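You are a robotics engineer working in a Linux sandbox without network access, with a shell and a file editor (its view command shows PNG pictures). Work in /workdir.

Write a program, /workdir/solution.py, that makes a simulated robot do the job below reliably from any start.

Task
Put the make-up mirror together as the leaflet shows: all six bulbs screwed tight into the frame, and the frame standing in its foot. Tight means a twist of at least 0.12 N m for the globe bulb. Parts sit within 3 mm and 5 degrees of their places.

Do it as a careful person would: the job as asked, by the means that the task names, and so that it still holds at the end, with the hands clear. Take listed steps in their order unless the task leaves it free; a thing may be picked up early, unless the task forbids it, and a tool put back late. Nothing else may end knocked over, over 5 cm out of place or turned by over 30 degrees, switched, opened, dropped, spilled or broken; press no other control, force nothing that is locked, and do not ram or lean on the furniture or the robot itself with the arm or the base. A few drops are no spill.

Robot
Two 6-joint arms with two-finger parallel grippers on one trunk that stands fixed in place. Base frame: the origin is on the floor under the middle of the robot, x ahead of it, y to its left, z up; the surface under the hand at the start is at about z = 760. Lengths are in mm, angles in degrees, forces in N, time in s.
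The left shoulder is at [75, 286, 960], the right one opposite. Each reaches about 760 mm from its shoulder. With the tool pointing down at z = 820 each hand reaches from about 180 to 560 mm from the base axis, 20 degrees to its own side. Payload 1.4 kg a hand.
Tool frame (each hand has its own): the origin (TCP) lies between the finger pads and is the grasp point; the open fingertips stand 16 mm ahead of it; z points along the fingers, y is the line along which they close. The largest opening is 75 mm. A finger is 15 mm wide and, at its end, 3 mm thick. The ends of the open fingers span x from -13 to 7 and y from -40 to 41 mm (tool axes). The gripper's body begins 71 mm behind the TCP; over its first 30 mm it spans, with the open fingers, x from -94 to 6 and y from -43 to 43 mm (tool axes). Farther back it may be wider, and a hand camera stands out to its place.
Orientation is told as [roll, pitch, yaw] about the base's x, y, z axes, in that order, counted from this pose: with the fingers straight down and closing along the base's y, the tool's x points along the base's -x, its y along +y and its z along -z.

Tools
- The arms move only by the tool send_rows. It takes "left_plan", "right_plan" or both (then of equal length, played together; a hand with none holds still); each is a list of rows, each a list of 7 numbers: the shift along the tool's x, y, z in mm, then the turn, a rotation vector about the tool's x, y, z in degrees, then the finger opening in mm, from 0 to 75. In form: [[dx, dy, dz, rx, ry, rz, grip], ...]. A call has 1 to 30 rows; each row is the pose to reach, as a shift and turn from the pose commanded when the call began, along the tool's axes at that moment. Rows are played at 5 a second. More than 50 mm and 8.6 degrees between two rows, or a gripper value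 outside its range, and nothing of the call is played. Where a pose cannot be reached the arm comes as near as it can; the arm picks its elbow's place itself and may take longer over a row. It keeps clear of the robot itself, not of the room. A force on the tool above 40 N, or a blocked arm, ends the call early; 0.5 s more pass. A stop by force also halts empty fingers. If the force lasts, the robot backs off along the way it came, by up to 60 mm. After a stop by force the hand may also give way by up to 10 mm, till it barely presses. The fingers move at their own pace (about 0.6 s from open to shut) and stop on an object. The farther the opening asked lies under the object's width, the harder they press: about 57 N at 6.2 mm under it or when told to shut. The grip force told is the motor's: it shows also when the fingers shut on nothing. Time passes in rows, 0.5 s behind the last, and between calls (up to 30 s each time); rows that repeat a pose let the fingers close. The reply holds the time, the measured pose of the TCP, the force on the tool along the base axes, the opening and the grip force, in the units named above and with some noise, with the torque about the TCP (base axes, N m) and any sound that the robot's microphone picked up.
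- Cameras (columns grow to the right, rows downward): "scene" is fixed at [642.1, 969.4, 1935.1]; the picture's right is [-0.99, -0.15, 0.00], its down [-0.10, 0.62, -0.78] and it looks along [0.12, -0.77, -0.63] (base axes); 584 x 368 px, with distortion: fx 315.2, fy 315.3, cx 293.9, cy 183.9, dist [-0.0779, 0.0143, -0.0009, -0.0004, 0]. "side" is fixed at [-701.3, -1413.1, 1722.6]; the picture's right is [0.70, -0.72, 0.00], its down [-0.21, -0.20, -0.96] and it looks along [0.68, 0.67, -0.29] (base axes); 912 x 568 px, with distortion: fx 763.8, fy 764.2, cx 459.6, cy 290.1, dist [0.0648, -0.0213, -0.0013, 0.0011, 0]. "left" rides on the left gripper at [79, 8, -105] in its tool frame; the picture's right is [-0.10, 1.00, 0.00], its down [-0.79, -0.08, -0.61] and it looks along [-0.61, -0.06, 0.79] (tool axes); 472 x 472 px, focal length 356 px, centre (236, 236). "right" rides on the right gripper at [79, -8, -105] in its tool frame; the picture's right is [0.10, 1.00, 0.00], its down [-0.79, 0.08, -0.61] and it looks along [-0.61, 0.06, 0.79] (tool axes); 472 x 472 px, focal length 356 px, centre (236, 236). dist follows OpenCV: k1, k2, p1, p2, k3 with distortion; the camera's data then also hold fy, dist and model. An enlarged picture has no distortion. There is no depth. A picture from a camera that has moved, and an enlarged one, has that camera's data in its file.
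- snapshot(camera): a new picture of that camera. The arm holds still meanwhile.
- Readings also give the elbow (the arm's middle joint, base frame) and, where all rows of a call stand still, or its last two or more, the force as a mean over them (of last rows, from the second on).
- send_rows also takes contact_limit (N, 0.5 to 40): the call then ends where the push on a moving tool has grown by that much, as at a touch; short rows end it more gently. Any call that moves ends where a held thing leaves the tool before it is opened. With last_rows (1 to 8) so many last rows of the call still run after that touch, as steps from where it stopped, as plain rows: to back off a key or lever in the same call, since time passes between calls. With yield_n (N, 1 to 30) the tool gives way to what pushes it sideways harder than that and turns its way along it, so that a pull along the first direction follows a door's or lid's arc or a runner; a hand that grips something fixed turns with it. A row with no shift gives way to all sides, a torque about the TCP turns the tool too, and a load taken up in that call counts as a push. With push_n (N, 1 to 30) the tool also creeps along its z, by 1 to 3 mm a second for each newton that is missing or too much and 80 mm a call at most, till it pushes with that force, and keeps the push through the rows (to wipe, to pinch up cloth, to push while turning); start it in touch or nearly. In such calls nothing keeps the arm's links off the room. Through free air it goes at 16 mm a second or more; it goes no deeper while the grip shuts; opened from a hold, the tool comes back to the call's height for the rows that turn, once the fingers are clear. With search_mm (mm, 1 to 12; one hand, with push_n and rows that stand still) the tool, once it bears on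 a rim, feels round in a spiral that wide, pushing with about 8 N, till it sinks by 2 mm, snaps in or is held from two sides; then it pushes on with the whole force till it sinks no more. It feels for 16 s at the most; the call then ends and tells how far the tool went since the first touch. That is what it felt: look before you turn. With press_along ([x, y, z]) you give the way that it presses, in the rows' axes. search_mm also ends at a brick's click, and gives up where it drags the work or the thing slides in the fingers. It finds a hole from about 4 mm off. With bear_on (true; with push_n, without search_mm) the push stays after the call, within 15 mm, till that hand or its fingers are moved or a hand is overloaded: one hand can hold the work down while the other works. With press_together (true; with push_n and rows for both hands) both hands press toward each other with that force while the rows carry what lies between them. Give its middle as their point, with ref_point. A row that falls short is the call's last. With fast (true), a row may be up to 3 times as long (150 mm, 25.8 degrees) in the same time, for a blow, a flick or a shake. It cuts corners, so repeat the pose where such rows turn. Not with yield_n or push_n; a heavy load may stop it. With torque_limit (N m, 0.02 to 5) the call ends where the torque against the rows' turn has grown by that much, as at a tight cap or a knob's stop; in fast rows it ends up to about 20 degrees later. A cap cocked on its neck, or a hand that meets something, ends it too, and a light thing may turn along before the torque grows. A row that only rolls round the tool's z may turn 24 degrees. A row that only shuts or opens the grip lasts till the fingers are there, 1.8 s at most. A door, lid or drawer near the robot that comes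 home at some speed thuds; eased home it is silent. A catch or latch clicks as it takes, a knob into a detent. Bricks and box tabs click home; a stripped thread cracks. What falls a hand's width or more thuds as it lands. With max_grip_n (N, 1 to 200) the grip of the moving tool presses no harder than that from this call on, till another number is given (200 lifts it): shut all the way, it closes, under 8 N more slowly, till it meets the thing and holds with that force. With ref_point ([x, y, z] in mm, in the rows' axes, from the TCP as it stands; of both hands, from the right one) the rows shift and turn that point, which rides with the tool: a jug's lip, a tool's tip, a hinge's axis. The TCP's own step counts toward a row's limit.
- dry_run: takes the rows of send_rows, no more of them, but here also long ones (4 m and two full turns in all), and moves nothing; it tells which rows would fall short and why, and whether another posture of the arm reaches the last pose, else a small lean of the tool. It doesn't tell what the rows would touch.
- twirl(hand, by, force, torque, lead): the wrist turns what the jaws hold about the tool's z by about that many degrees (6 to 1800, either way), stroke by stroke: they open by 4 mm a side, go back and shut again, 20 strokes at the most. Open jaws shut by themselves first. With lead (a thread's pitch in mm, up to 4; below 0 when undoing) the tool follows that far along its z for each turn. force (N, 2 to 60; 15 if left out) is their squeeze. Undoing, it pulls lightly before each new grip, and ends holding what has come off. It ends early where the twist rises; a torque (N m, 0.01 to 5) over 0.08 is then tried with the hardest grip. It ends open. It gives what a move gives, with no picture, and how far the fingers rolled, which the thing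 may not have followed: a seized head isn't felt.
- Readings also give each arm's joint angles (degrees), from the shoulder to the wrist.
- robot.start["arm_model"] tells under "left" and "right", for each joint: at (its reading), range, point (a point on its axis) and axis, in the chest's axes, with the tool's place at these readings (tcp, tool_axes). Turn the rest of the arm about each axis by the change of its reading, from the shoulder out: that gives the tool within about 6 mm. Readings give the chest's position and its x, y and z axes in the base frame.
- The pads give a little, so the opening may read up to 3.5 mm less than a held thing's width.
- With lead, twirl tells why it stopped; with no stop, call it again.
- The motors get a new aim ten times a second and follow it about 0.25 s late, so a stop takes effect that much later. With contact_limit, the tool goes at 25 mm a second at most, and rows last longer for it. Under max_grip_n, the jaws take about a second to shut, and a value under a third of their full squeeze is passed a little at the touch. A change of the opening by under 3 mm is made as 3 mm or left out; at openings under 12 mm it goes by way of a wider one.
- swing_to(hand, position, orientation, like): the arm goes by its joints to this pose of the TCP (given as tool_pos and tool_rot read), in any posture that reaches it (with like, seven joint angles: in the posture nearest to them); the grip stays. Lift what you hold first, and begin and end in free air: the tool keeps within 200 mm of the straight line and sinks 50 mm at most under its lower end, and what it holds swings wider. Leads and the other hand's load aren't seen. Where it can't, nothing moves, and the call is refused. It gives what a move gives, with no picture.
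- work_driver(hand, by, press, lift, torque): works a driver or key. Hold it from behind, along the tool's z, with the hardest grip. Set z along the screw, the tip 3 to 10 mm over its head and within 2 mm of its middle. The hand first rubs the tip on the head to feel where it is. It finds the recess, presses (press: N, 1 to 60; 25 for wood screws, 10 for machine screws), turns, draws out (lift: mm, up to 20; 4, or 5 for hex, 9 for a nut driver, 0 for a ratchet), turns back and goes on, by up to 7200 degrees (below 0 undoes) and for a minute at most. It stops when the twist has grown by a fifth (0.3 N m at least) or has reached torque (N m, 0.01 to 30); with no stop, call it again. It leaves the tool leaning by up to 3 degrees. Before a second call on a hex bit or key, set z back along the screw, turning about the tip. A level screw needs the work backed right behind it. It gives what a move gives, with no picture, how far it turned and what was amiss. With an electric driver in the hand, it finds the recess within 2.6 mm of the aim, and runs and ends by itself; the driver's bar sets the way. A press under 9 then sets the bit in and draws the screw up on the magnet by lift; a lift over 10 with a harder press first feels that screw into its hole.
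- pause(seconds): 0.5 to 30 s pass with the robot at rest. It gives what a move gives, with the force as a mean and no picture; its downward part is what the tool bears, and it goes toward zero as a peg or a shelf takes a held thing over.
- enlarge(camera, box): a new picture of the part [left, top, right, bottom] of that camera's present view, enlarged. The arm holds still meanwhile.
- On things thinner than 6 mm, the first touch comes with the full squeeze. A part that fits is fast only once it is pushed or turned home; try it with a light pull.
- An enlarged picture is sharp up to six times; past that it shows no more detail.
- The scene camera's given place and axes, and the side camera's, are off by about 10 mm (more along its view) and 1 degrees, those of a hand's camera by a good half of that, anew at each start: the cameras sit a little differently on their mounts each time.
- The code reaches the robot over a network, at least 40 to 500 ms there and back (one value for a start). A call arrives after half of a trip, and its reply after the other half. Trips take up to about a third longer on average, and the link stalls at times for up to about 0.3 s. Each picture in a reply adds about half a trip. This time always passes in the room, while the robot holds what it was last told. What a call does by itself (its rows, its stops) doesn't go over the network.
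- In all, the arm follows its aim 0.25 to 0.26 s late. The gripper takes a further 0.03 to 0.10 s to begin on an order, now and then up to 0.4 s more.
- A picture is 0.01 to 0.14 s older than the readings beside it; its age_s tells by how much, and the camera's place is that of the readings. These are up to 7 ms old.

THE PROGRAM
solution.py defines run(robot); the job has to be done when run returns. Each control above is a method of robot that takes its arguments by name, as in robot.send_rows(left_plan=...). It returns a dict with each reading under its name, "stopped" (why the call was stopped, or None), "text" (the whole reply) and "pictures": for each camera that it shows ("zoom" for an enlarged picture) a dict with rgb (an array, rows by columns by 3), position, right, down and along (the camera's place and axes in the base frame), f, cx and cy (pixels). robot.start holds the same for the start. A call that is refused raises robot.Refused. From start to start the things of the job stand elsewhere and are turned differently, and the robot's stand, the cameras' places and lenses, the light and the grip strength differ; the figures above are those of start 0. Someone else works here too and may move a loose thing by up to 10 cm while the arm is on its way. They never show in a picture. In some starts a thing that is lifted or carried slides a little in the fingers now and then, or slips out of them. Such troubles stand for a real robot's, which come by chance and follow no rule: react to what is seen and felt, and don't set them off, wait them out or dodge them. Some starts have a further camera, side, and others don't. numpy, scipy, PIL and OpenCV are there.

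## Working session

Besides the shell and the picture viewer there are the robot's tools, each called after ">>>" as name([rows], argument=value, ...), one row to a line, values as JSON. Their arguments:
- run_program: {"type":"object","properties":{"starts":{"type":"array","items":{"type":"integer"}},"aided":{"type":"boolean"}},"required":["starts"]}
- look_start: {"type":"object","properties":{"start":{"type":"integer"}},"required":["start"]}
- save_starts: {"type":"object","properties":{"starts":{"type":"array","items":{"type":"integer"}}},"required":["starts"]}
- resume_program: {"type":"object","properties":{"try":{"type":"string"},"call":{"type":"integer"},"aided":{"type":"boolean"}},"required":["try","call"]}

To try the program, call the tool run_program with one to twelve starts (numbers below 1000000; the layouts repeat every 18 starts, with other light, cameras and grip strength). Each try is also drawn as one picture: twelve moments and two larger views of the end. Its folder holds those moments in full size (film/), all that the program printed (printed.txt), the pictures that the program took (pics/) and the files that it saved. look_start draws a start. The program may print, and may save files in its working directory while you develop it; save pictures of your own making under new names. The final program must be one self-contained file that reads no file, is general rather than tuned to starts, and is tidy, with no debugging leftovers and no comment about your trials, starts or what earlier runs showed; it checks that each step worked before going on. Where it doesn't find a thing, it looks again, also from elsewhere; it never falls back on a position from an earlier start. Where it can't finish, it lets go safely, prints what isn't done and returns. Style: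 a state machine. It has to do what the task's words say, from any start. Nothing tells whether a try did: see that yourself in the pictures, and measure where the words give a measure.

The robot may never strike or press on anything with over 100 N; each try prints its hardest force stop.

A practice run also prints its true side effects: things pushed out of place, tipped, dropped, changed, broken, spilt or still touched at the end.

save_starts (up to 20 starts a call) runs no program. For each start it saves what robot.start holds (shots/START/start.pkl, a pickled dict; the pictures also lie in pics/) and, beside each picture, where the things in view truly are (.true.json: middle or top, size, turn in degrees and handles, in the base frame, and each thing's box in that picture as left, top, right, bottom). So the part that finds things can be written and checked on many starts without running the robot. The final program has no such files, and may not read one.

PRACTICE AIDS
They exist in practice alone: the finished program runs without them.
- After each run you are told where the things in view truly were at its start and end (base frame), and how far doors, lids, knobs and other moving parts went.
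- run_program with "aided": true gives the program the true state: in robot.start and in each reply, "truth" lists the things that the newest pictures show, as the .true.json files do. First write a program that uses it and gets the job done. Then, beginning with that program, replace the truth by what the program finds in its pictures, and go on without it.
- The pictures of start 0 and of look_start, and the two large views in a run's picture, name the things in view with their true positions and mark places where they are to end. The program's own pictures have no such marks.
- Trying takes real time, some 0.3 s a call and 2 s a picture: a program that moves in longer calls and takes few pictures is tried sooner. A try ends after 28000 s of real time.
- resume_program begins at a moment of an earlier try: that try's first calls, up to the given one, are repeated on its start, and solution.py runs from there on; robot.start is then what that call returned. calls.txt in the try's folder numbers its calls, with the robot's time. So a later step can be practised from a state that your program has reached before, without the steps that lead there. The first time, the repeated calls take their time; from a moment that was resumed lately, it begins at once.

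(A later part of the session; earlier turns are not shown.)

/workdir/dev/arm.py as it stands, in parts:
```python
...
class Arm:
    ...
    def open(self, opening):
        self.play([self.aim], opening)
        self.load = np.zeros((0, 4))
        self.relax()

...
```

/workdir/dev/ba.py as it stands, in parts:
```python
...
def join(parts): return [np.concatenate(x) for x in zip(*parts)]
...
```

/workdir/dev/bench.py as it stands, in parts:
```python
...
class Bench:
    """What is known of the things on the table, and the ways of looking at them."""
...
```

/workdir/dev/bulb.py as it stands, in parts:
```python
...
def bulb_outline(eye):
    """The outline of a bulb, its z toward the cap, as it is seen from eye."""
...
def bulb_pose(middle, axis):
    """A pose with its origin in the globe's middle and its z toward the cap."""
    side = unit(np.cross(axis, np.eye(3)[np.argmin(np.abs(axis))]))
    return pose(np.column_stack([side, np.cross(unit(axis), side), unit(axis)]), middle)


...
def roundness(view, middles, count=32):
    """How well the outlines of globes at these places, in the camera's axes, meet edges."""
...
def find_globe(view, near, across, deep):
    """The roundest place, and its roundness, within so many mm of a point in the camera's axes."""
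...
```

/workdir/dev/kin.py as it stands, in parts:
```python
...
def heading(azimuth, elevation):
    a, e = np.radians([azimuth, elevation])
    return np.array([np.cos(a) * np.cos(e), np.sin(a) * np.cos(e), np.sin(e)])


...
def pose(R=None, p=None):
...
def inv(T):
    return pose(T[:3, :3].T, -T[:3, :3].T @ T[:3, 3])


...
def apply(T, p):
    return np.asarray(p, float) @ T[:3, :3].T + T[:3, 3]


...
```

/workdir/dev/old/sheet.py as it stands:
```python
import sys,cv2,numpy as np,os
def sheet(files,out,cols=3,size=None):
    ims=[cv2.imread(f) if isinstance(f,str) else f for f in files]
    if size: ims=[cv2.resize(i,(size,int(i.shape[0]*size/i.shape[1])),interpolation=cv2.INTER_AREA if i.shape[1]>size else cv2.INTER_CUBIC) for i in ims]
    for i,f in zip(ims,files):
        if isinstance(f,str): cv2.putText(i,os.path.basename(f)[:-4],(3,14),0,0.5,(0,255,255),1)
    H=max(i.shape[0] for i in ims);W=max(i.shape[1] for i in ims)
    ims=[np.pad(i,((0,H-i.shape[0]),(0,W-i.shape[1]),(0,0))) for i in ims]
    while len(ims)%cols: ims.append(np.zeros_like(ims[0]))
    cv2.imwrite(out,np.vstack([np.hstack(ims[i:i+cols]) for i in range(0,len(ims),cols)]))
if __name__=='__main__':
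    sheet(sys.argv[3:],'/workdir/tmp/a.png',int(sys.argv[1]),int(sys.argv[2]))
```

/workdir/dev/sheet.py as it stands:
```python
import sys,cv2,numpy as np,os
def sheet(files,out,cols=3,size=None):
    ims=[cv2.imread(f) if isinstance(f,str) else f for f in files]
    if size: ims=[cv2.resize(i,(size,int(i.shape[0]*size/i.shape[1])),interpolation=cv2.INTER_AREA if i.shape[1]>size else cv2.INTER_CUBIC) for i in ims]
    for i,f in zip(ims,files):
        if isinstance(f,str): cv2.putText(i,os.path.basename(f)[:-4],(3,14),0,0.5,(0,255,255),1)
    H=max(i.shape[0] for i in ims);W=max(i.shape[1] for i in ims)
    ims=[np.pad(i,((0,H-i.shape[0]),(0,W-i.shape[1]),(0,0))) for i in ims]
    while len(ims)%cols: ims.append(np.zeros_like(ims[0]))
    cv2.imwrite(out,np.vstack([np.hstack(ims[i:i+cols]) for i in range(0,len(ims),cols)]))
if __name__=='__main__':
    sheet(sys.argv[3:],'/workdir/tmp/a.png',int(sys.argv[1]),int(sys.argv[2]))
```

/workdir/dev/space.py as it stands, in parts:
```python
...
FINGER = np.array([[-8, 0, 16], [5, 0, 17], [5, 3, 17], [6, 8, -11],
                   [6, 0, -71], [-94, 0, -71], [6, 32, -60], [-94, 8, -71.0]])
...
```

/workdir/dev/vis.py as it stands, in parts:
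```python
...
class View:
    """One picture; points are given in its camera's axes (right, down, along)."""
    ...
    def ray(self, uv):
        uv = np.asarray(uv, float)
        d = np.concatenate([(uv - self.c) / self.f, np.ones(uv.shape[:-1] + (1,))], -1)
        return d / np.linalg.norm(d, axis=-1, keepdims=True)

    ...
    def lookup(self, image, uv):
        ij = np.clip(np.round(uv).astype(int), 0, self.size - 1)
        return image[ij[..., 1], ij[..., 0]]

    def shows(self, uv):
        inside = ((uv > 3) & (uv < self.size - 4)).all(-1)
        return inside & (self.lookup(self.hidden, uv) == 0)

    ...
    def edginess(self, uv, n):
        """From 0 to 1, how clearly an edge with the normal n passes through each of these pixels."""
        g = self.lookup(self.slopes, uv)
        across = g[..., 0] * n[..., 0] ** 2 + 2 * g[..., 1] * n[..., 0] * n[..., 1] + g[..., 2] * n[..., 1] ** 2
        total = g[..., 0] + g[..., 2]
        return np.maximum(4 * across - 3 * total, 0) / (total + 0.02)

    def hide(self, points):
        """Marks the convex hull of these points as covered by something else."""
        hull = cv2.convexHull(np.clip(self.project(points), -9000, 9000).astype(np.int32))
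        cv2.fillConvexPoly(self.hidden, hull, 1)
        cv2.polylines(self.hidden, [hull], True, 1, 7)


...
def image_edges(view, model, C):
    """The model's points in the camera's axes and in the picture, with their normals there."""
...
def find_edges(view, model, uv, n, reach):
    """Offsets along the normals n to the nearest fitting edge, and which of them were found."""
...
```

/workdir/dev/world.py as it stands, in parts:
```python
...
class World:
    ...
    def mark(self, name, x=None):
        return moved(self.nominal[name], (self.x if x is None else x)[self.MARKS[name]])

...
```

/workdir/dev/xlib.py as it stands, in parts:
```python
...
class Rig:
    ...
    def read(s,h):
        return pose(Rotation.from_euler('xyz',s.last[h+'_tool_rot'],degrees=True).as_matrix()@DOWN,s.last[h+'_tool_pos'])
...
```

>>> run_program(starts=[1,2,3,4,5,6,7,8,9,11,12,15], aided=true)

```text
start 1: the program ran to its end; ended at 56 s after 27 calls; force stops 0; side effects: none; picture: runs/022_start1/film.png
truly, at the start (base frame, mm): pink mirror frame middle [465.0, -208.0, 818.0], turned -180.0 degrees; globe bulb middle [436.0, 370.0, 783.0], turned 168.0 degrees; globe bulb middle [357.0, 102.0, 783.0], turned -78.0 degrees; globe bulb middle [378.0, 31.0, 786.0], turned -14.0 degrees; globe bulb middle [546.0, 335.0, 789.0], turned -28.0 degrees; globe bulb middle [450.0, -1.0, 786.0], turned -77.0 degrees; globe bulb middle [558.0, 180.0, 783.0], turned 67.0 degrees; mirror kit board middle [465.0, 30.0, 782.0], turned -90.0 degrees; pink mirror foot middle [525.0, 30.0, 785.0], turned -90.0 degrees
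truly, at the end (base frame, mm): pink mirror frame middle [465.0, -208.0, 818.0], turned -180.0 degrees; globe bulb middle [436.0, 370.0, 783.0], turned 168.0 degrees; globe bulb middle [357.0, 102.0, 783.0], turned -78.0 degrees; globe bulb middle [378.0, 31.0, 786.0], turned -14.0 degrees; globe bulb middle [546.0, 335.0, 789.0], turned -28.0 degrees; globe bulb middle [450.0, -1.0, 786.0], turned -77.0 degrees; globe bulb middle [558.0, 180.0, 783.0], turned 67.0 degrees; mirror kit board middle [465.0, 30.0, 782.0], turned -90.0 degrees; pink mirror foot middle [525.0, 30.0, 785.0], turned -90.0 degrees
KEEP end call 27

start 2: the program ran to its end; ended at 56 s after 27 calls; force stops 0; side effects: none; picture: runs/022_start2/film.png
truly, at the start (base frame, mm): pink mirror frame middle [515.0, -208.0, 818.0], turned 180.0 degrees; globe bulb middle [404.0, 41.0, 783.0], turned -90.0 degrees; globe bulb middle [500.0, 386.0, 783.0], turned 53.0 degrees; globe bulb middle [400.0, 176.0, 785.0], turned 44.0 degrees; globe bulb middle [427.0, 316.0, 785.0], turned -50.0 degrees; globe bulb middle [477.0, 58.0, 786.0], turned -58.0 degrees; globe bulb middle [460.0, 130.0, 786.0], turned 111.0 degrees; mirror kit board middle [515.0, 30.0, 782.0], turned -90.0 degrees; pink mirror foot middle [575.0, 30.0, 785.0], turned -90.0 degrees
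truly, at the end (base frame, mm): pink mirror frame middle [515.0, -208.0, 818.0], turned 180.0 degrees; globe bulb middle [404.0, 41.0, 783.0], turned -90.0 degrees; globe bulb middle [500.0, 386.0, 783.0], turned 53.0 degrees; globe bulb middle [400.0, 176.0, 785.0], turned 44.0 degrees; globe bulb middle [427.0, 316.0, 785.0], turned -50.0 degrees; globe bulb middle [477.0, 58.0, 786.0], turned -58.0 degrees; globe bulb middle [460.0, 130.0, 786.0], turned 111.0 degrees; mirror kit board middle [515.0, 30.0, 782.0], turned -90.0 degrees; pink mirror foot middle [575.0, 30.0, 785.0], turned -90.0 degrees
KEEP end call 27

start 3: the program ran to its end; ended at 49 s after 27 calls; force stops 0; side effects: none; picture: runs/022_start3/film.png
truly, at the start (base frame, mm): pink mirror frame middle [515.0, -258.0, 818.0], turned 180.0 degrees; globe bulb middle [558.0, 357.0, 783.0], turned 19.0 degrees; globe bulb middle [401.0, 206.0, 782.0], turned 135.0 degrees; globe bulb middle [404.0, 143.0, 786.0], turned 98.0 degrees; globe bulb middle [397.0, 262.0, 786.0], turned -136.0 degrees; globe bulb middle [455.0, -84.0, 786.0], turned 95.0 degrees; globe bulb middle [437.0, 73.0, 786.0], turned 96.0 degrees; mirror kit board middle [515.0, -20.0, 782.0], turned -90.0 degrees; pink mirror foot middle [575.0, -20.0, 785.0], turned -90.0 degrees
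truly, at the end (base frame, mm): pink mirror frame middle [515.0, -258.0, 818.0], turned 180.0 degrees; globe bulb middle [558.0, 357.0, 783.0], turned 19.0 degrees; globe bulb middle [401.0, 206.0, 782.0], turned 135.0 degrees; globe bulb middle [404.0, 143.0, 786.0], turned 98.0 degrees; globe bulb middle [397.0, 262.0, 786.0], turned -136.0 degrees; globe bulb middle [455.0, -84.0, 786.0], turned 95.0 degrees; globe bulb middle [437.0, 73.0, 786.0], turned 96.0 degrees; mirror kit board middle [515.0, -20.0, 782.0], turned -90.0 degrees; pink mirror foot middle [575.0, -20.0, 785.0], turned -90.0 degrees
KEEP end call 27

start 4: the program ran to its end; ended at 56 s after 27 calls; force stops 0; side effects: none; picture: runs/022_start4/film.png
truly, at the start (base frame, mm): pink mirror frame middle [515.0, -208.0, 818.0], turned -180.0 degrees; globe bulb middle [445.0, 398.0, 783.0], turned 57.0 degrees; globe bulb middle [574.0, 365.0, 783.0], turned 4.0 degrees; globe bulb middle [409.0, 159.0, 786.0], turned 76.0 degrees; globe bulb middle [398.0, 42.0, 786.0], turned -23.0 degrees; globe bulb middle [400.0, 295.0, 785.0], turned -78.0 degrees; globe bulb middle [618.0, 157.0, 783.0], turned -5.0 degrees; mirror kit board middle [515.0, 30.0, 782.0], turned -90.0 degrees; pink mirror foot middle [575.0, 30.0, 785.0], turned -90.0 degrees
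truly, at the end (base frame, mm): pink mirror frame middle [515.0, -208.0, 818.0], turned -180.0 degrees; globe bulb middle [445.0, 398.0, 783.0], turned 57.0 degrees; globe bulb middle [574.0, 365.0, 783.0], turned 4.0 degrees; globe bulb middle [409.0, 159.0, 786.0], turned 76.0 degrees; globe bulb middle [398.0, 42.0, 786.0], turned -23.0 degrees; globe bulb middle [400.0, 295.0, 785.0], turned -78.0 degrees; globe bulb middle [618.0, 157.0, 783.0], turned -5.0 degrees
KEEP end call 27

start 5: the program ran to its end; ended at 50 s after 27 calls; force stops 0; side effects: none; picture: runs/022_start5/film.png
truly, at the start (base frame, mm): pink mirror frame middle [465.0, -358.0, 818.0], turned 180.0 degrees; globe bulb middle [413.0, 266.0, 783.0], turned 155.0 degrees; globe bulb middle [351.0, 146.0, 783.0], turned -58.0 degrees; globe bulb middle [401.0, -138.0, 785.0], turned -38.0 degrees; globe bulb middle [399.0, -39.0, 786.0], turned -114.0 degrees; globe bulb middle [353.0, 41.0, 786.0], turned 78.0 degrees; globe bulb middle [545.0, 75.0, 783.0], turned -74.0 degrees; mirror kit board middle [465.0, -120.0, 782.0], turned -90.0 degrees; pink mirror foot middle [525.0, -120.0, 785.0], turned -90.0 degrees; mirror kit leaflet middle [693.0, -120.0, 893.0], turned -90.0 degrees
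truly, at the end (base frame, mm): pink mirror frame middle [465.0, -358.0, 818.0], turned 180.0 degrees; globe bulb middle [413.0, 266.0, 783.0], turned 155.0 degrees; globe bulb middle [351.0, 146.0, 783.0], turned -58.0 degrees; globe bulb middle [401.0, -138.0, 785.0], turned -38.0 degrees; globe bulb middle [399.0, -39.0, 786.0], turned -114.0 degrees; globe bulb middle [353.0, 41.0, 786.0], turned 78.0 degrees; globe bulb middle [545.0, 75.0, 783.0], turned -74.0 degrees; mirror kit board middle [465.0, -120.0, 782.0], turned -90.0 degrees; pink mirror foot middle [525.0, -120.0, 785.0], turned -90.0 degrees
KEEP end call 27

start 6: the program ran to its end; ended at 58 s after 27 calls; force stops 0; side effects: none; picture: runs/022_start6/film.png
truly, at the start (base frame, mm): pink mirror frame middle [465.0, -258.0, 818.0], turned 180.0 degrees; globe bulb middle [333.0, 159.0, 780.0], turned -178.0 degrees; globe bulb middle [381.0, 96.0, 783.0], turned 31.0 degrees; globe bulb middle [392.0, 352.0, 786.0], turned -7.0 degrees; globe bulb middle [375.0, 255.0, 786.0], turned 25.0 degrees; globe bulb middle [501.0, 89.0, 786.0], turned 111.0 degrees; globe bulb middle [417.0, -39.0, 786.0], turned 137.0 degrees; mirror kit board middle [465.0, -20.0, 782.0], turned -90.0 degrees; pink mirror foot middle [525.0, -20.0, 785.0], turned -90.0 degrees; mirror kit leaflet middle [693.0, -20.0, 893.0], turned -90.0 degrees
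truly, at the end (base frame, mm): pink mirror frame middle [465.0, -258.0, 818.0], turned 180.0 degrees; globe bulb middle [333.0, 159.0, 780.0], turned -178.0 degrees; globe bulb middle [381.0, 96.0, 783.0], turned 31.0 degrees; globe bulb middle [392.0, 352.0, 786.0], turned -7.0 degrees; globe bulb middle [375.0, 255.0, 786.0], turned 25.0 degrees; globe bulb middle [501.0, 89.0, 786.0], turned 111.0 degrees; globe bulb middle [417.0, -39.0, 786.0], turned 137.0 degrees; mirror kit board middle [465.0, -20.0, 782.0], turned -90.0 degrees; pink mirror foot middle [525.0, -20.0, 785.0], turned -90.0 degrees
KEEP end call 27

start 7: the program ran to its end; ended at 51 s after 27 calls; force stops 0; side effects: none; picture: runs/022_start7/film.png
truly, at the start (base frame, mm): pink mirror frame middle [415.0, -208.0, 818.0], turned 180.0 degrees; globe bulb middle [323.0, 241.0, 783.0], turned -63.0 degrees; globe bulb middle [310.0, 90.0, 783.0], turned -162.0 degrees; globe bulb middle [311.0, 336.0, 786.0], turned 112.0 degrees; globe bulb middle [495.0, 402.0, 786.0], turned -141.0 degrees; globe bulb middle [385.0, 403.0, 786.0], turned 118.0 degrees; globe bulb middle [384.0, 2.0, 786.0], turned -60.0 degrees; mirror kit board middle [415.0, 30.0, 782.0], turned -90.0 degrees; pink mirror foot middle [475.0, 30.0, 785.0], turned -90.0 degrees; mirror kit leaflet middle [643.0, 30.0, 893.0], turned -90.0 degrees
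truly, at the end (base frame, mm): pink mirror frame middle [415.0, -208.0, 818.0], turned 180.0 degrees; globe bulb middle [323.0, 241.0, 783.0], turned -63.0 degrees; globe bulb middle [310.0, 90.0, 783.0], turned -162.0 degrees; globe bulb middle [311.0, 336.0, 786.0], turned 112.0 degrees; globe bulb middle [495.0, 402.0, 786.0], turned -141.0 degrees; globe bulb middle [385.0, 403.0, 786.0], turned 118.0 degrees; globe bulb middle [384.0, 2.0, 786.0], turned -60.0 degrees; mirror kit board middle [415.0, 30.0, 782.0], turned -90.0 degrees
KEEP end call 27

start 8: the program ran to its end; ended at 46 s after 27 calls; force stops 0; side effects: none; picture: runs/022_start8/film.png
truly, at the start (base frame, mm): pink mirror frame middle [415.0, -308.0, 818.0], turned 180.0 degrees; globe bulb middle [282.0, 199.0, 780.0], turned -170.0 degrees; globe bulb middle [363.0, 37.0, 783.0], turned -8.0 degrees; globe bulb middle [355.0, -28.0, 786.0], turned 176.0 degrees; globe bulb middle [328.0, 128.0, 785.0], turned 9.0 degrees; globe bulb middle [459.0, 319.0, 786.0], turned 29.0 degrees; globe bulb middle [293.0, -99.0, 785.0], turned -60.0 degrees; mirror kit board middle [415.0, -70.0, 782.0], turned -90.0 degrees; pink mirror foot middle [475.0, -70.0, 785.0], turned -90.0 degrees; mirror kit leaflet middle [643.0, -70.0, 893.0], turned -90.0 degrees
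truly, at the end (base frame, mm): pink mirror frame middle [415.0, -308.0, 818.0], turned 180.0 degrees; globe bulb middle [282.0, 199.0, 780.0], turned -170.0 degrees; globe bulb middle [363.0, 37.0, 783.0], turned -8.0 degrees; globe bulb middle [355.0, -28.0, 786.0], turned 176.0 degrees; globe bulb middle [328.0, 128.0, 785.0], turned 9.0 degrees; globe bulb middle [459.0, 319.0, 786.0], turned 29.0 degrees; globe bulb middle [293.0, -99.0, 785.0], turned -60.0 degrees; pink mirror foot middle [475.0, -70.0, 785.0], turned -90.0 degrees; mirror kit board middle [415.0, -70.0, 782.0], turned -90.0 degrees
KEEP end call 27

start 9: the program ran to its end; ended at 57 s after 27 calls; force stops 0; side effects: none; picture: runs/022_start9/film.png
truly, at the start (base frame, mm): pink mirror frame middle [415.0, -258.0, 818.0], turned 180.0 degrees; globe bulb middle [491.0, 96.0, 783.0], turned 50.0 degrees; globe bulb middle [312.0, 133.0, 783.0], turned -84.0 degrees; globe bulb middle [466.0, 340.0, 786.0], turned -136.0 degrees; globe bulb middle [312.0, -26.0, 785.0], turned -61.0 degrees; globe bulb middle [326.0, 307.0, 783.0], turned 62.0 degrees; globe bulb middle [344.0, 71.0, 786.0], turned 170.0 degrees; mirror kit board middle [415.0, -20.0, 782.0], turned -90.0 degrees; pink mirror foot middle [475.0, -20.0, 785.0], turned -90.0 degrees; mirror kit leaflet middle [643.0, -20.0, 893.0], turned -90.0 degrees
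truly, at the end (base frame, mm): pink mirror frame middle [415.0, -258.0, 818.0], turned 180.0 degrees; globe bulb middle [491.0, 96.0, 783.0], turned 50.0 degrees; globe bulb middle [312.0, 133.0, 783.0], turned -84.0 degrees; globe bulb middle [466.0, 340.0, 786.0], turned -136.0 degrees; globe bulb middle [312.0, -26.0, 785.0], turned -61.0 degrees; globe bulb middle [326.0, 307.0, 783.0], turned 62.0 degrees; globe bulb middle [344.0, 71.0, 786.0], turned 170.0 degrees; mirror kit board middle [415.0, -20.0, 782.0], turned -90.0 degrees; pink mirror foot middle [475.0, -20.0, 785.0], turned -90.0 degrees
KEEP end call 27

start 11: the program ran to its end; ended at 50 s after 27 calls; force stops 0; side effects: none; picture: runs/022_start11/film.png
truly, at the start (base frame, mm): pink mirror frame middle [415.0, -208.0, 818.0], turned -180.0 degrees; globe bulb middle [525.0, 333.0, 783.0], turned 24.0 degrees; globe bulb middle [498.0, 395.0, 783.0], turned -99.0 degrees; globe bulb middle [408.0, 398.0, 785.0], turned -84.0 degrees; globe bulb middle [299.0, 353.0, 785.0], turned -98.0 degrees; globe bulb middle [331.0, 168.0, 785.0], turned 10.0 degrees; globe bulb middle [362.0, 72.0, 786.0], turned 133.0 degrees; mirror kit board middle [415.0, 30.0, 782.0], turned -90.0 degrees; pink mirror foot middle [475.0, 30.0, 785.0], turned -90.0 degrees; mirror kit leaflet middle [643.0, 30.0, 893.0], turned -90.0 degrees
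truly, at the end (base frame, mm): pink mirror frame middle [415.0, -208.0, 818.0], turned -180.0 degrees; globe bulb middle [525.0, 333.0, 783.0], turned 24.0 degrees; globe bulb middle [498.0, 395.0, 783.0], turned -99.0 degrees; globe bulb middle [408.0, 398.0, 785.0], turned -84.0 degrees; globe bulb middle [299.0, 353.0, 785.0], turned -98.0 degrees; globe bulb middle [331.0, 168.0, 785.0], turned 10.0 degrees; globe bulb middle [362.0, 72.0, 786.0], turned 133.0 degrees; mirror kit board middle [415.0, 30.0, 782.0], turned -90.0 degrees; pink mirror foot middle [475.0, 30.0, 785.0], turned -90.0 degrees
KEEP end call 27

start 12: the program ran to its end; ended at 45 s after 27 calls; force stops 0; side effects: none; picture: runs/022_start12/film.png
truly, at the start (base frame, mm): pink mirror frame middle [415.0, -257.0, 818.0], turned 180.0 degrees; globe bulb middle [362.0, 70.0, 783.0], turned -7.0 degrees; globe bulb middle [316.0, 270.0, 783.0], turned 87.0 degrees; globe bulb middle [380.0, -14.0, 786.0], turned 138.0 degrees; globe bulb middle [365.0, -77.0, 786.0], turned 48.0 degrees; globe bulb middle [430.0, 94.0, 789.0], turned -68.0 degrees; globe bulb middle [460.0, 364.0, 786.0], turned 135.0 degrees; mirror kit board middle [415.0, -20.0, 782.0], turned -90.0 degrees; pink mirror foot middle [475.0, -20.0, 785.0], turned -90.0 degrees; mirror kit leaflet middle [643.0, -20.0, 893.0], turned -90.0 degrees
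truly, at the end (base frame, mm): pink mirror frame middle [415.0, -257.0, 818.0], turned 180.0 degrees; globe bulb middle [362.0, 70.0, 783.0], turned -7.0 degrees; globe bulb middle [316.0, 270.0, 783.0], turned 87.0 degrees; globe bulb middle [380.0, -14.0, 786.0], turned 138.0 degrees; globe bulb middle [365.0, -77.0, 786.0], turned 48.0 degrees; globe bulb middle [430.0, 94.0, 789.0], turned -68.0 degrees; globe bulb middle [460.0, 364.0, 786.0], turned 135.0 degrees; pink mirror foot middle [475.0, -20.0, 785.0], turned -90.0 degrees; mirror kit board middle [415.0, -20.0, 782.0], turned -90.0 degrees; mirror kit leaflet middle [643.0, -20.0, 893.0], turned -90.0 degrees
KEEP end call 27

start 15: the program ran to its end; ended at 46 s after 27 calls; force stops 0; side effects: none; picture: runs/022_start15/film.png
truly, at the start (base frame, mm): pink mirror frame middle [515.0, -258.0, 818.0], turned 180.0 degrees; globe bulb middle [413.0, 79.0, 783.0], turned 107.0 degrees; globe bulb middle [421.0, -21.0, 783.0], turned 65.0 degrees; globe bulb middle [481.0, 140.0, 800.0], turned -171.0 degrees; globe bulb middle [484.0, -53.0, 785.0], turned 53.0 degrees; globe bulb middle [421.0, 334.0, 786.0], turned 88.0 degrees; globe bulb middle [431.0, 196.0, 786.0], turned -11.0 degrees; mirror kit board middle [515.0, -20.0, 782.0], turned -90.0 degrees; pink mirror foot middle [575.0, -20.0, 785.0], turned -90.0 degrees
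truly, at the end (base frame, mm): pink mirror frame middle [515.0, -258.0, 818.0], turned 180.0 degrees; globe bulb middle [413.0, 79.0, 783.0], turned 107.0 degrees; globe bulb middle [421.0, -21.0, 783.0], turned 65.0 degrees; globe bulb middle [481.0, 140.0, 800.0], turned -171.0 degrees; globe bulb middle [484.0, -53.0, 785.0], turned 53.0 degrees; globe bulb middle [421.0, 334.0, 786.0], turned 88.0 degrees; globe bulb middle [431.0, 196.0, 786.0], turned -11.0 degrees; mirror kit board middle [515.0, -20.0, 782.0], turned -90.0 degrees; pink mirror foot middle [575.0, -20.0, 785.0], turned -90.0 degrees
KEEP end call 27
```

```bash
cd /workdir/dev; cat > lib.py <<'P'
import json,glob,pickle,time,sys
for f in('kin','vis','bulb','space','world','arm','bench'): exec(open(f'/workdir/dev/{f}.py').read())
import os
if os.path.exists('/workdir/dev/job.py'): exec(open('/workdir/dev/plan.py').read()); exec(open('/workdir/dev/job.py').read())
np.set_printoptions(precision=2,suppress=True,linewidth=200)
def rundir(r):
    r=str(r); return glob.glob(f'/workdir/runs/{int(r.split("_")[0]):03d}_start{r.split("_")[1] if "_" in r else "*"}')[0]
def load(f):
    d=json.load(open(f[:-4]+'.json')); d['rgb']=cv2.imread(f)[:,:,::-1]; return View(d)
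def logof(r): return pickle.load(open(rundir(r)+'/log.pkl','rb'))
def pics(r):
    d=rundir(r); L=logof(r)
    f=sorted([x for x in glob.glob(d+'/pics/*.png') if '/000_' not in x],key=lambda x:int(x.split('/')[-1].split('_')[0]))
    S=[(i+1,e) for i,e in enumerate(L) if e['call'] in('snapshot','enlarge')]
    return {i:(x,e) for x,(i,e) in zip(f[-len(S):],S)}
def cams(r): return pickle.load(open(rundir(r)+'/cams.pkl','rb'))
def draw(v,M,C,k=2,im=None):
    if im is None: im=cv2.resize(v.rgb.astype(np.uint8)[:,:,::-1],None,fx=k,fy=k,interpolation=cv2.INTER_CUBIC)
    _,uv,n=image_edges(v,M,C); off,ok=find_edges(v,M,uv,n,2); ok&=abs(off)<1.2
    for p,o,s in zip(uv,ok,v.shows(uv)): cv2.circle(im,tuple(np.clip((p*k+(k-1)/2)*8,-1e5,1e5).astype(int)),10,(0,255,0) if o else (0,0,255) if s else (255,0,0),-1,cv2.LINE_AA,3)
    return im
def drawb(v,cam,T,k=2,im=None): return draw(v,bulb_outline(apply(inv(T),cam[:3,3])),inv(cam)@T,k,im)
from sheet import sheet
def tile(ims,cols,size=None,f='/workdir/tmp/a.png'):
    size=size or ims[0].shape[1]; ims=[cv2.resize(i,(size,size*i.shape[0]//i.shape[1]),interpolation=cv2.INTER_AREA) for i in ims]
    ims+=[ims[0]*0]*(-len(ims)%cols); cv2.imwrite(f,np.vstack([np.hstack(ims[i:i+cols]) for i in range(0,len(ims),cols)]))
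class FakeRobot:
    def __init__(s,e): s.start=e
def bench(r,tag='end',at=-1):
    b=Bench(FakeRobot(logof(r)[at])); d=pickle.load(open(rundir(r)+f'/state_{tag}.pkl','rb'))
    for k,o in(('bench',b),('world',b.world),('left',b.left),('right',b.right)): vars(o).update(d[k])
    b.saved=d; return b
def sight(r,i,P=None,C=None):
    P=P or pics(r); C=C or cams(r); c=C[max(k for k in C if k<=i)]; v=load(P[i][0])
    for side in (1,-1):
        finger=(FINGER+[0,c['opening']/2,0])*[1,side,1]; v.hide(apply(c['eye'],finger[:6])); v.hide(apply(c['eye'],finger[[0,3,4,5,6,7]]))
    v.hide(apply(c['eye'],[[x,y,z] for x in(-94,4) for y in(-70,70) for z in(-62,-75)]))
    return v,c['camera']
P
cat > t6.py <<'P'
from lib import *
ims=[]
for r in('22_15','21_10','22_6'):
    P=pics(r)
    for i in(12,14,16,18,20,22): ims.append(cv2.imread(P[i][0])[:300])
tile(ims,4,472)
P
python3 t6.py
```

```text
(no output)
```

View /workdir/tmp/a.png

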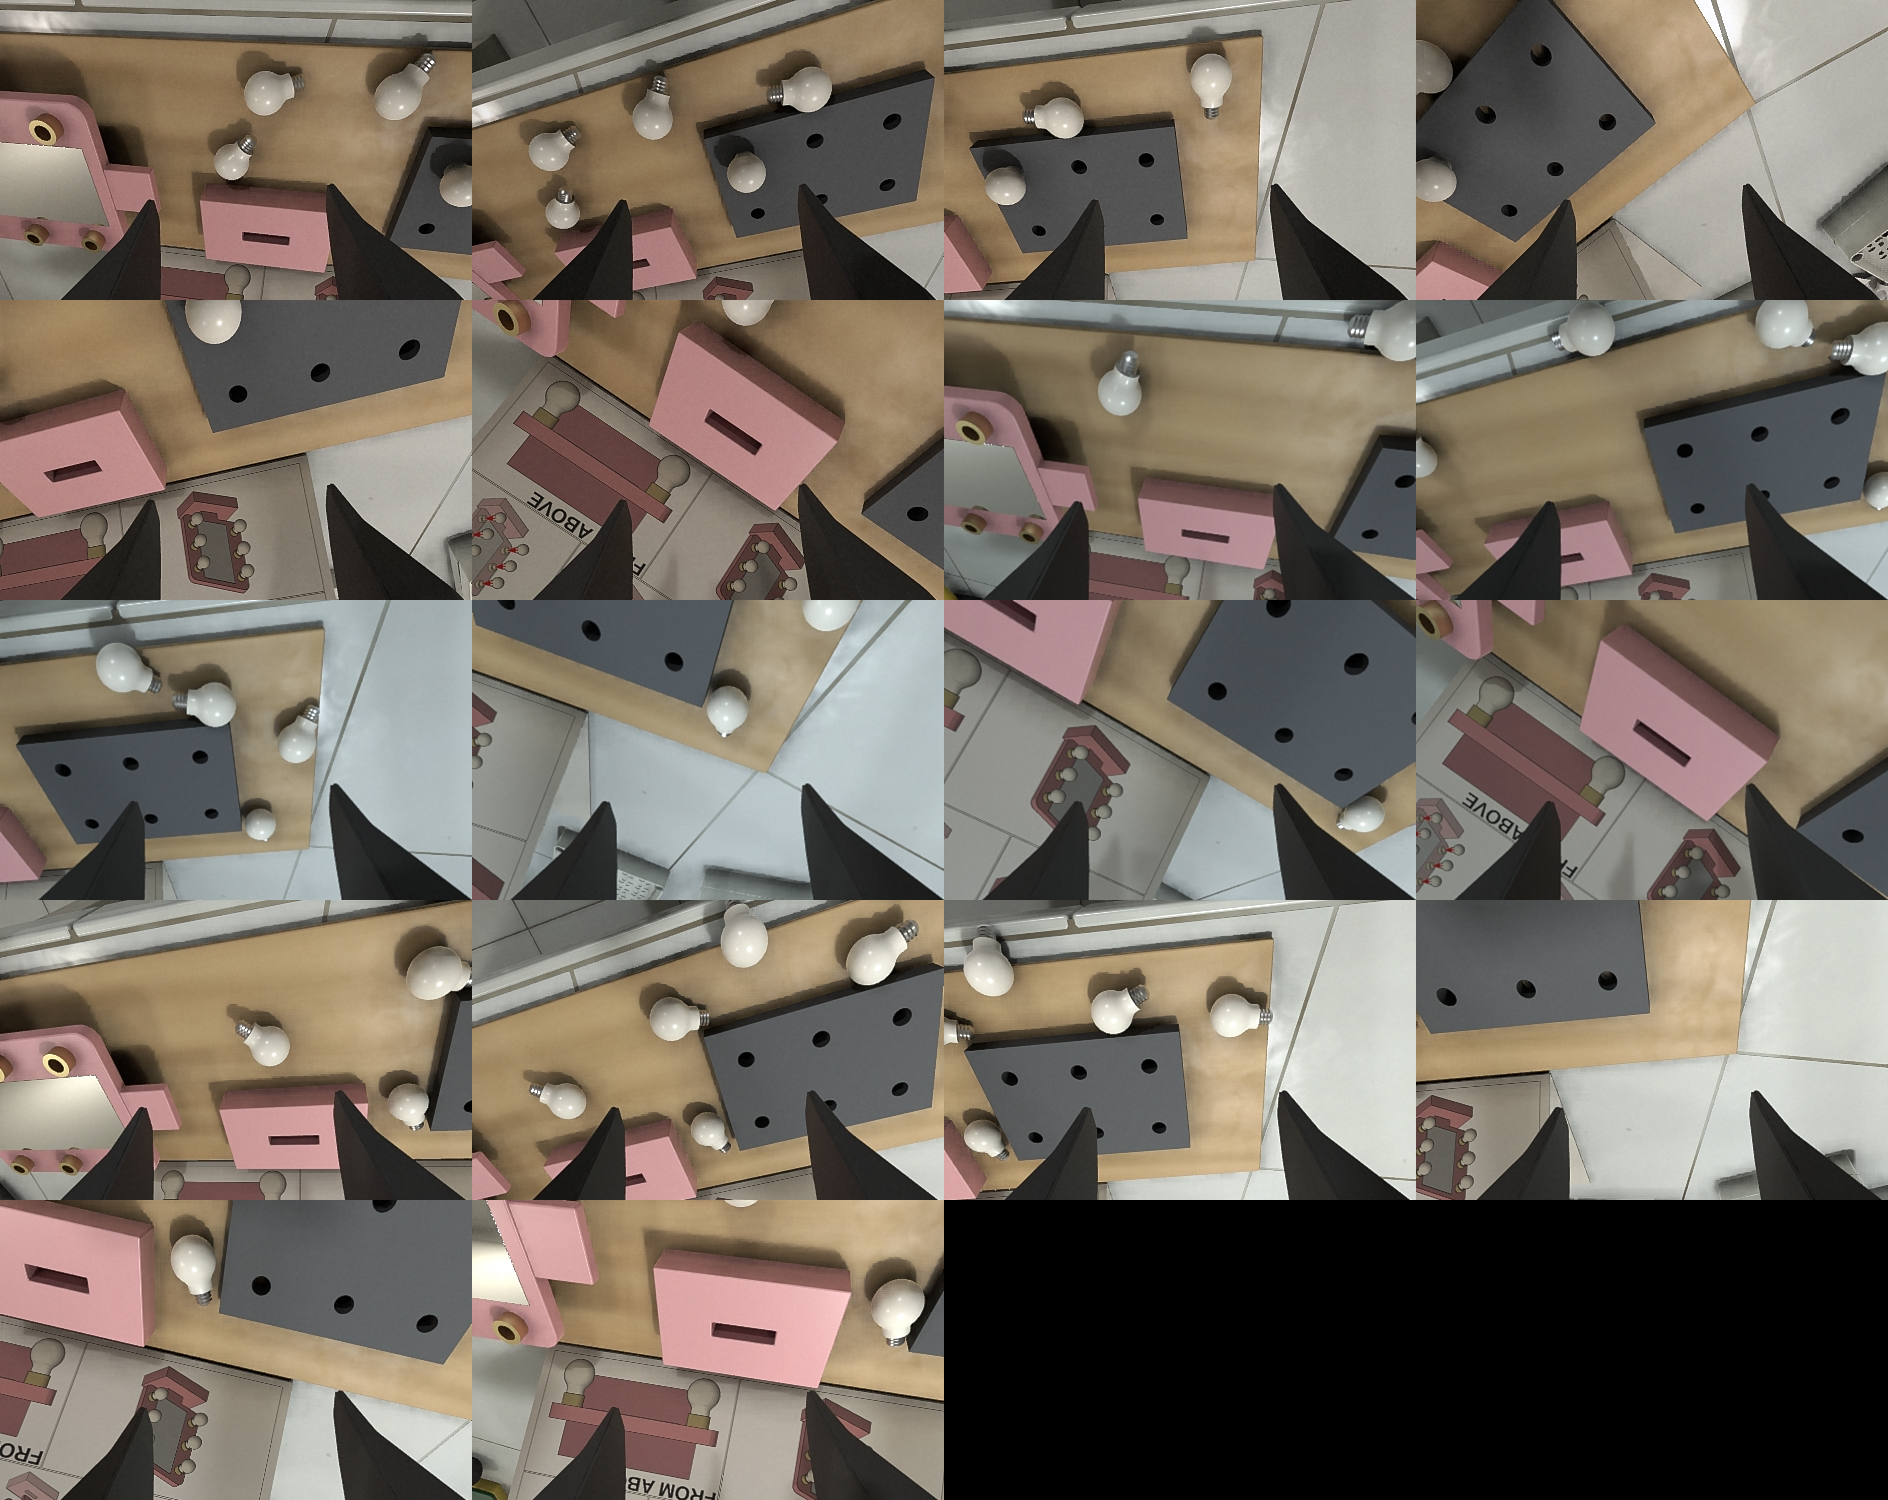

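```bash
cd /workdir/dev; cat >> bulb.py <<'P'


def find_globes(view, camera, height, allowed):
    """The middles of the white globes that the view shows at about this height, where allowed."""
    uv = np.stack(np.meshgrid(*[np.arange(8, n - 8, 2.0) for n in view.size]), -1).reshape(-1, 2)
    rays = view.ray(uv)
    reach = (height - camera[2, 3]) / np.minimum(rays @ camera[2, :3], -0.01)
    middles = rays * reach[:, None]
    rgb = view.lookup(cv2.GaussianBlur(view.rgb, (0, 0), 4), uv)
    pale = (rgb.min(1) > 0.7 * rgb.max(1)) & (rgb.max(1) > 50)
    middles = middles[pale & view.shows(uv) & (reach < 520) & allowed(apply(camera, middles))]
    score = np.max([roundness(view, middles * k, 24) for k in (0.95, 1.0, 1.06)], 0) if len(middles) else np.zeros(0)
    globes = []
    while score.max(initial=0) > 0.38:
        best = middles[score.argmax()]
        score[np.linalg.norm(middles - best, axis=1) < 20] = 0
        middle, round_ = find_globe(view, best, 3, 0.08 * np.linalg.norm(best))
        if round_ > 0.5:
            globes.append((apply(camera, middle), round_))
    return globes


def find_stem(sights, middle):
    """The pose of the bulb with its globe here whose neck and cap best meet edges."""
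    def score(axis):
        T, total = bulb_pose(middle, axis), 0.0
        for view, camera in sights:
            outline = bulb_outline(apply(inv(T), camera[:3, 3]))
            _, uv, n = image_edges(view, outline, inv(camera) @ T)
            near = np.max([view.edginess(uv + k * n, n) for k in (-1, 0, 1)], 0)
            total += ((near - 0.4) * view.shows(uv)).sum()
        return total

    axes = [heading(a, e) for e, step in ((15, 10), (0, 10), (-20, 10), (-45, 15), (-70, 30)) for a in range(0, 360, step)]
    return bulb_pose(middle, max(axes + [-Z], key=score))
P
cat > t7.py <<'P'
from lib import *
runs=[f'21_{s}' for s in(0,10,17)]+[f'22_{s}' for s in(1,2,3,4,5,6,7,8,9,11,12,15)]
for r in runs:
    P=pics(r); C=cams(r); b=bench(r); L=logof(r)
    T={tuple(t['centre']):t for e in L for t in e['truth'] if 'bulb' in t['name']}
    ft=[t for e in L for t in e['truth'] if 'foot' in t['name']][0]['centre']
    fix=pose(None,(ft[0],ft[1],769))@inv(b.mark('foot'))
    def allowed(p):
        x,y,_=apply(inv(b.board),p).T
        return (x>-185)&(x<np.where(abs(y)<225,125,230))&(abs(y)<520)
    got={k:[] for k in T}; false=[]; t0=time.time()
    for i in(12,14,16,18,20,22):
        v,cam=sight(r,i,P,C)
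        for p,s in find_globes(v,cam,790,allowed):
            q=apply(fix,p); k=min(T,key=lambda k:np.linalg.norm(q[:2]-k[:2]))
            if np.linalg.norm(q[:2]-k[:2])<22: got[k].append(f'{s:.2f}/{p[2]:.0f}')
            else: false.append((i,apply(inv(b.board),p).round().astype(int).tolist(),round(float(s),2)))
    print(r,f'{time.time()-t0:.1f}s',' | '.join(' '.join(g) for g in got.values()),'FALSE',false)
P
python3 t7.py
```

```text
21_0 2.7s 0.78/786 | 0.79/777 0.85/770 | 0.74/775 | 0.75/775 0.62/796 0.70/788 | 0.82/796 0.81/785 | 0.77/782 0.75/782 FALSE [(12, [-35, -222, 30], 0.58), (12, [-59, -290, -9], 0.53), (12, [-68, 136, 21], 0.5)]
21_10 2.5s 0.72/792 0.72/790 0.62/790 0.56/815 | 0.67/776 | 0.74/768 0.81/780 | 0.85/784 0.52/779 | 0.61/776 | 0.83/779 0.73/776 FALSE [(14, [-115, 280, 33], 0.52), (16, [38, 345, 22], 0.51)]
21_17 2.6s 0.71/790 | 0.54/791 0.62/778 0.82/793 0.74/760 | 0.77/780 0.82/787 | 0.75/790 | 0.75/793 0.77/785 | 0.75/790 0.83/787 0.88/790 FALSE [(12, [-52, -248, 11], 0.65), (14, [-113, -61, -2], 0.72), (22, [-8, -198, 37], 0.67), (22, [52, 136, 3], 0.61)]
22_1 2.0s 0.76/760 | 0.75/793 0.53/795 0.86/785 | 0.80/780 0.85/790 | 0.52/789 0.50/784 0.70/785 0.68/786 | 0.88/785 0.75/793 0.98/783 | 0.72/785 0.69/788 0.71/769 FALSE [(12, [-34, -232, -5], 0.74), (22, [123, 163, 4], 0.73), (22, [38, -189, 48], 0.57), (22, [56, 143, 10], 0.55)]
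22_2 2.1s 0.79/787 0.80/792 | 0.77/785 | 0.77/785 | 0.76/780 0.79/773 | 0.78/788 0.71/790 | 0.59/767 0.75/782 FALSE [(12, [-62, 142, 8], 0.51), (12, [-83, 85, 15], 0.68), (22, [38, 128, 30], 0.57)]
22_3 2.1s 0.66/780 0.77/777 | 0.82/774 | 0.76/785 0.74/783 | 0.91/780 0.82/793 | 0.84/793 | 0.73/785 0.74/788 FALSE [(14, [-99, 237, 7], 0.77), (14, [-38, -54, 14], 0.74), (22, [78, -165, 49], 0.53)]
22_4 2.3s 0.78/787 | 0.58/767 0.69/782 0.74/788 0.68/790 | 0.77/780 | 0.77/780 0.79/787 | 0.67/779 0.73/777 | 0.67/781 0.58/780 0.68/785 0.72/783 FALSE [(12, [-69, -205, 28], 0.52), (12, [-37, -277, -4], 0.57), (12, [65, 108, 35], 0.52), (16, [59, 145, 45], 0.54), (16, [36, 331, 15], 0.57), (18, [71, 149, 51], 0.61), (22, [41, 125, 20], 0.61)]
22_5 2.8s 0.58/782 | 0.80/790 | 0.81/788 0.68/787 | 0.83/787 0.82/775 | 0.79/792 0.76/785 | 0.56/766 0.73/763 0.63/784 FALSE [(16, [-139, 163, 11], 0.5), (22, [139, -276, -4], 0.52)]
22_6 2.8s 0.87/760 0.82/760 | 0.67/788 0.77/790 | 0.76/780 | 0.79/777 0.82/790 | 0.67/783 0.69/788 0.50/802 0.68/792 0.74/783 0.70/785 | 0.76/781 0.77/777 FALSE [(12, [14, 96, 7], 0.6), (22, [17, 96, 3], 0.66), (22, [49, 138, 12], 0.54)]
22_7 3.1s 0.77/772 0.79/780 | 0.73/790 0.51/788 0.87/793 | 0.70/782 | 0.61/793 0.69/782 | 0.64/785 0.60/762 | 0.78/774 0.76/774 FALSE [(12, [-30, -253, -12], 0.59), (22, [95, -213, 44], 0.53)]
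22_8 3.0s 0.86/759 | 0.76/780 0.80/771 | 0.82/800 0.84/791 | 0.71/780 0.80/788 | 0.81/765 0.75/781 | 0.80/786 0.81/779 FALSE [(14, [-1, -137, 42], 0.54), (16, [30, 382, 12], 0.61)]
22_9 2.3s 0.67/793 0.68/775 0.79/786 0.70/791 | 0.81/777 0.80/788 | 0.69/800 0.68/797 | 0.76/782 | 0.81/777 | 0.66/789 0.71/788 FALSE [(14, [-78, -9, -9], 0.81), (16, [61, 136, 42], 0.71)]
22_11 2.5s 0.52/778 0.52/783 0.61/782 0.63/780 | 0.64/787 | 0.57/764 0.53/760 | 0.63/785 | 0.74/775 0.77/767 | 0.53/782 0.65/792 FALSE [(12, [-71, 26, 2], 0.62), (12, [-34, -261, -10], 0.57), (16, [-29, 369, 11], 0.66), (16, [107, 380, -3], 0.55), (22, [30, 123, 49], 0.54), (22, [5, -222, -3], 0.51)]
22_12 2.5s 0.67/790 0.72/795 0.69/775 | 0.83/780 0.79/775 | 0.78/797 0.74/792 0.89/788 0.75/785 | 0.80/767 0.74/778 | 0.72/781 0.56/796 0.79/785 0.64/786 0.51/803 | 0.67/769 0.67/780 FALSE [(16, [8, 98, 8], 0.64), (16, [23, 373, 10], 0.62)]
22_15 2.1s 0.78/782 0.76/780 | 0.80/782 0.79/795 | 0.88/787 0.95/811 0.56/775 0.79/818 0.53/794 0.98/810 | 0.84/783 0.79/784 | 0.70/777 | 0.70/780 0.81/771 0.91/777 FALSE [(18, [-26, 132, 6], 0.91)]
```

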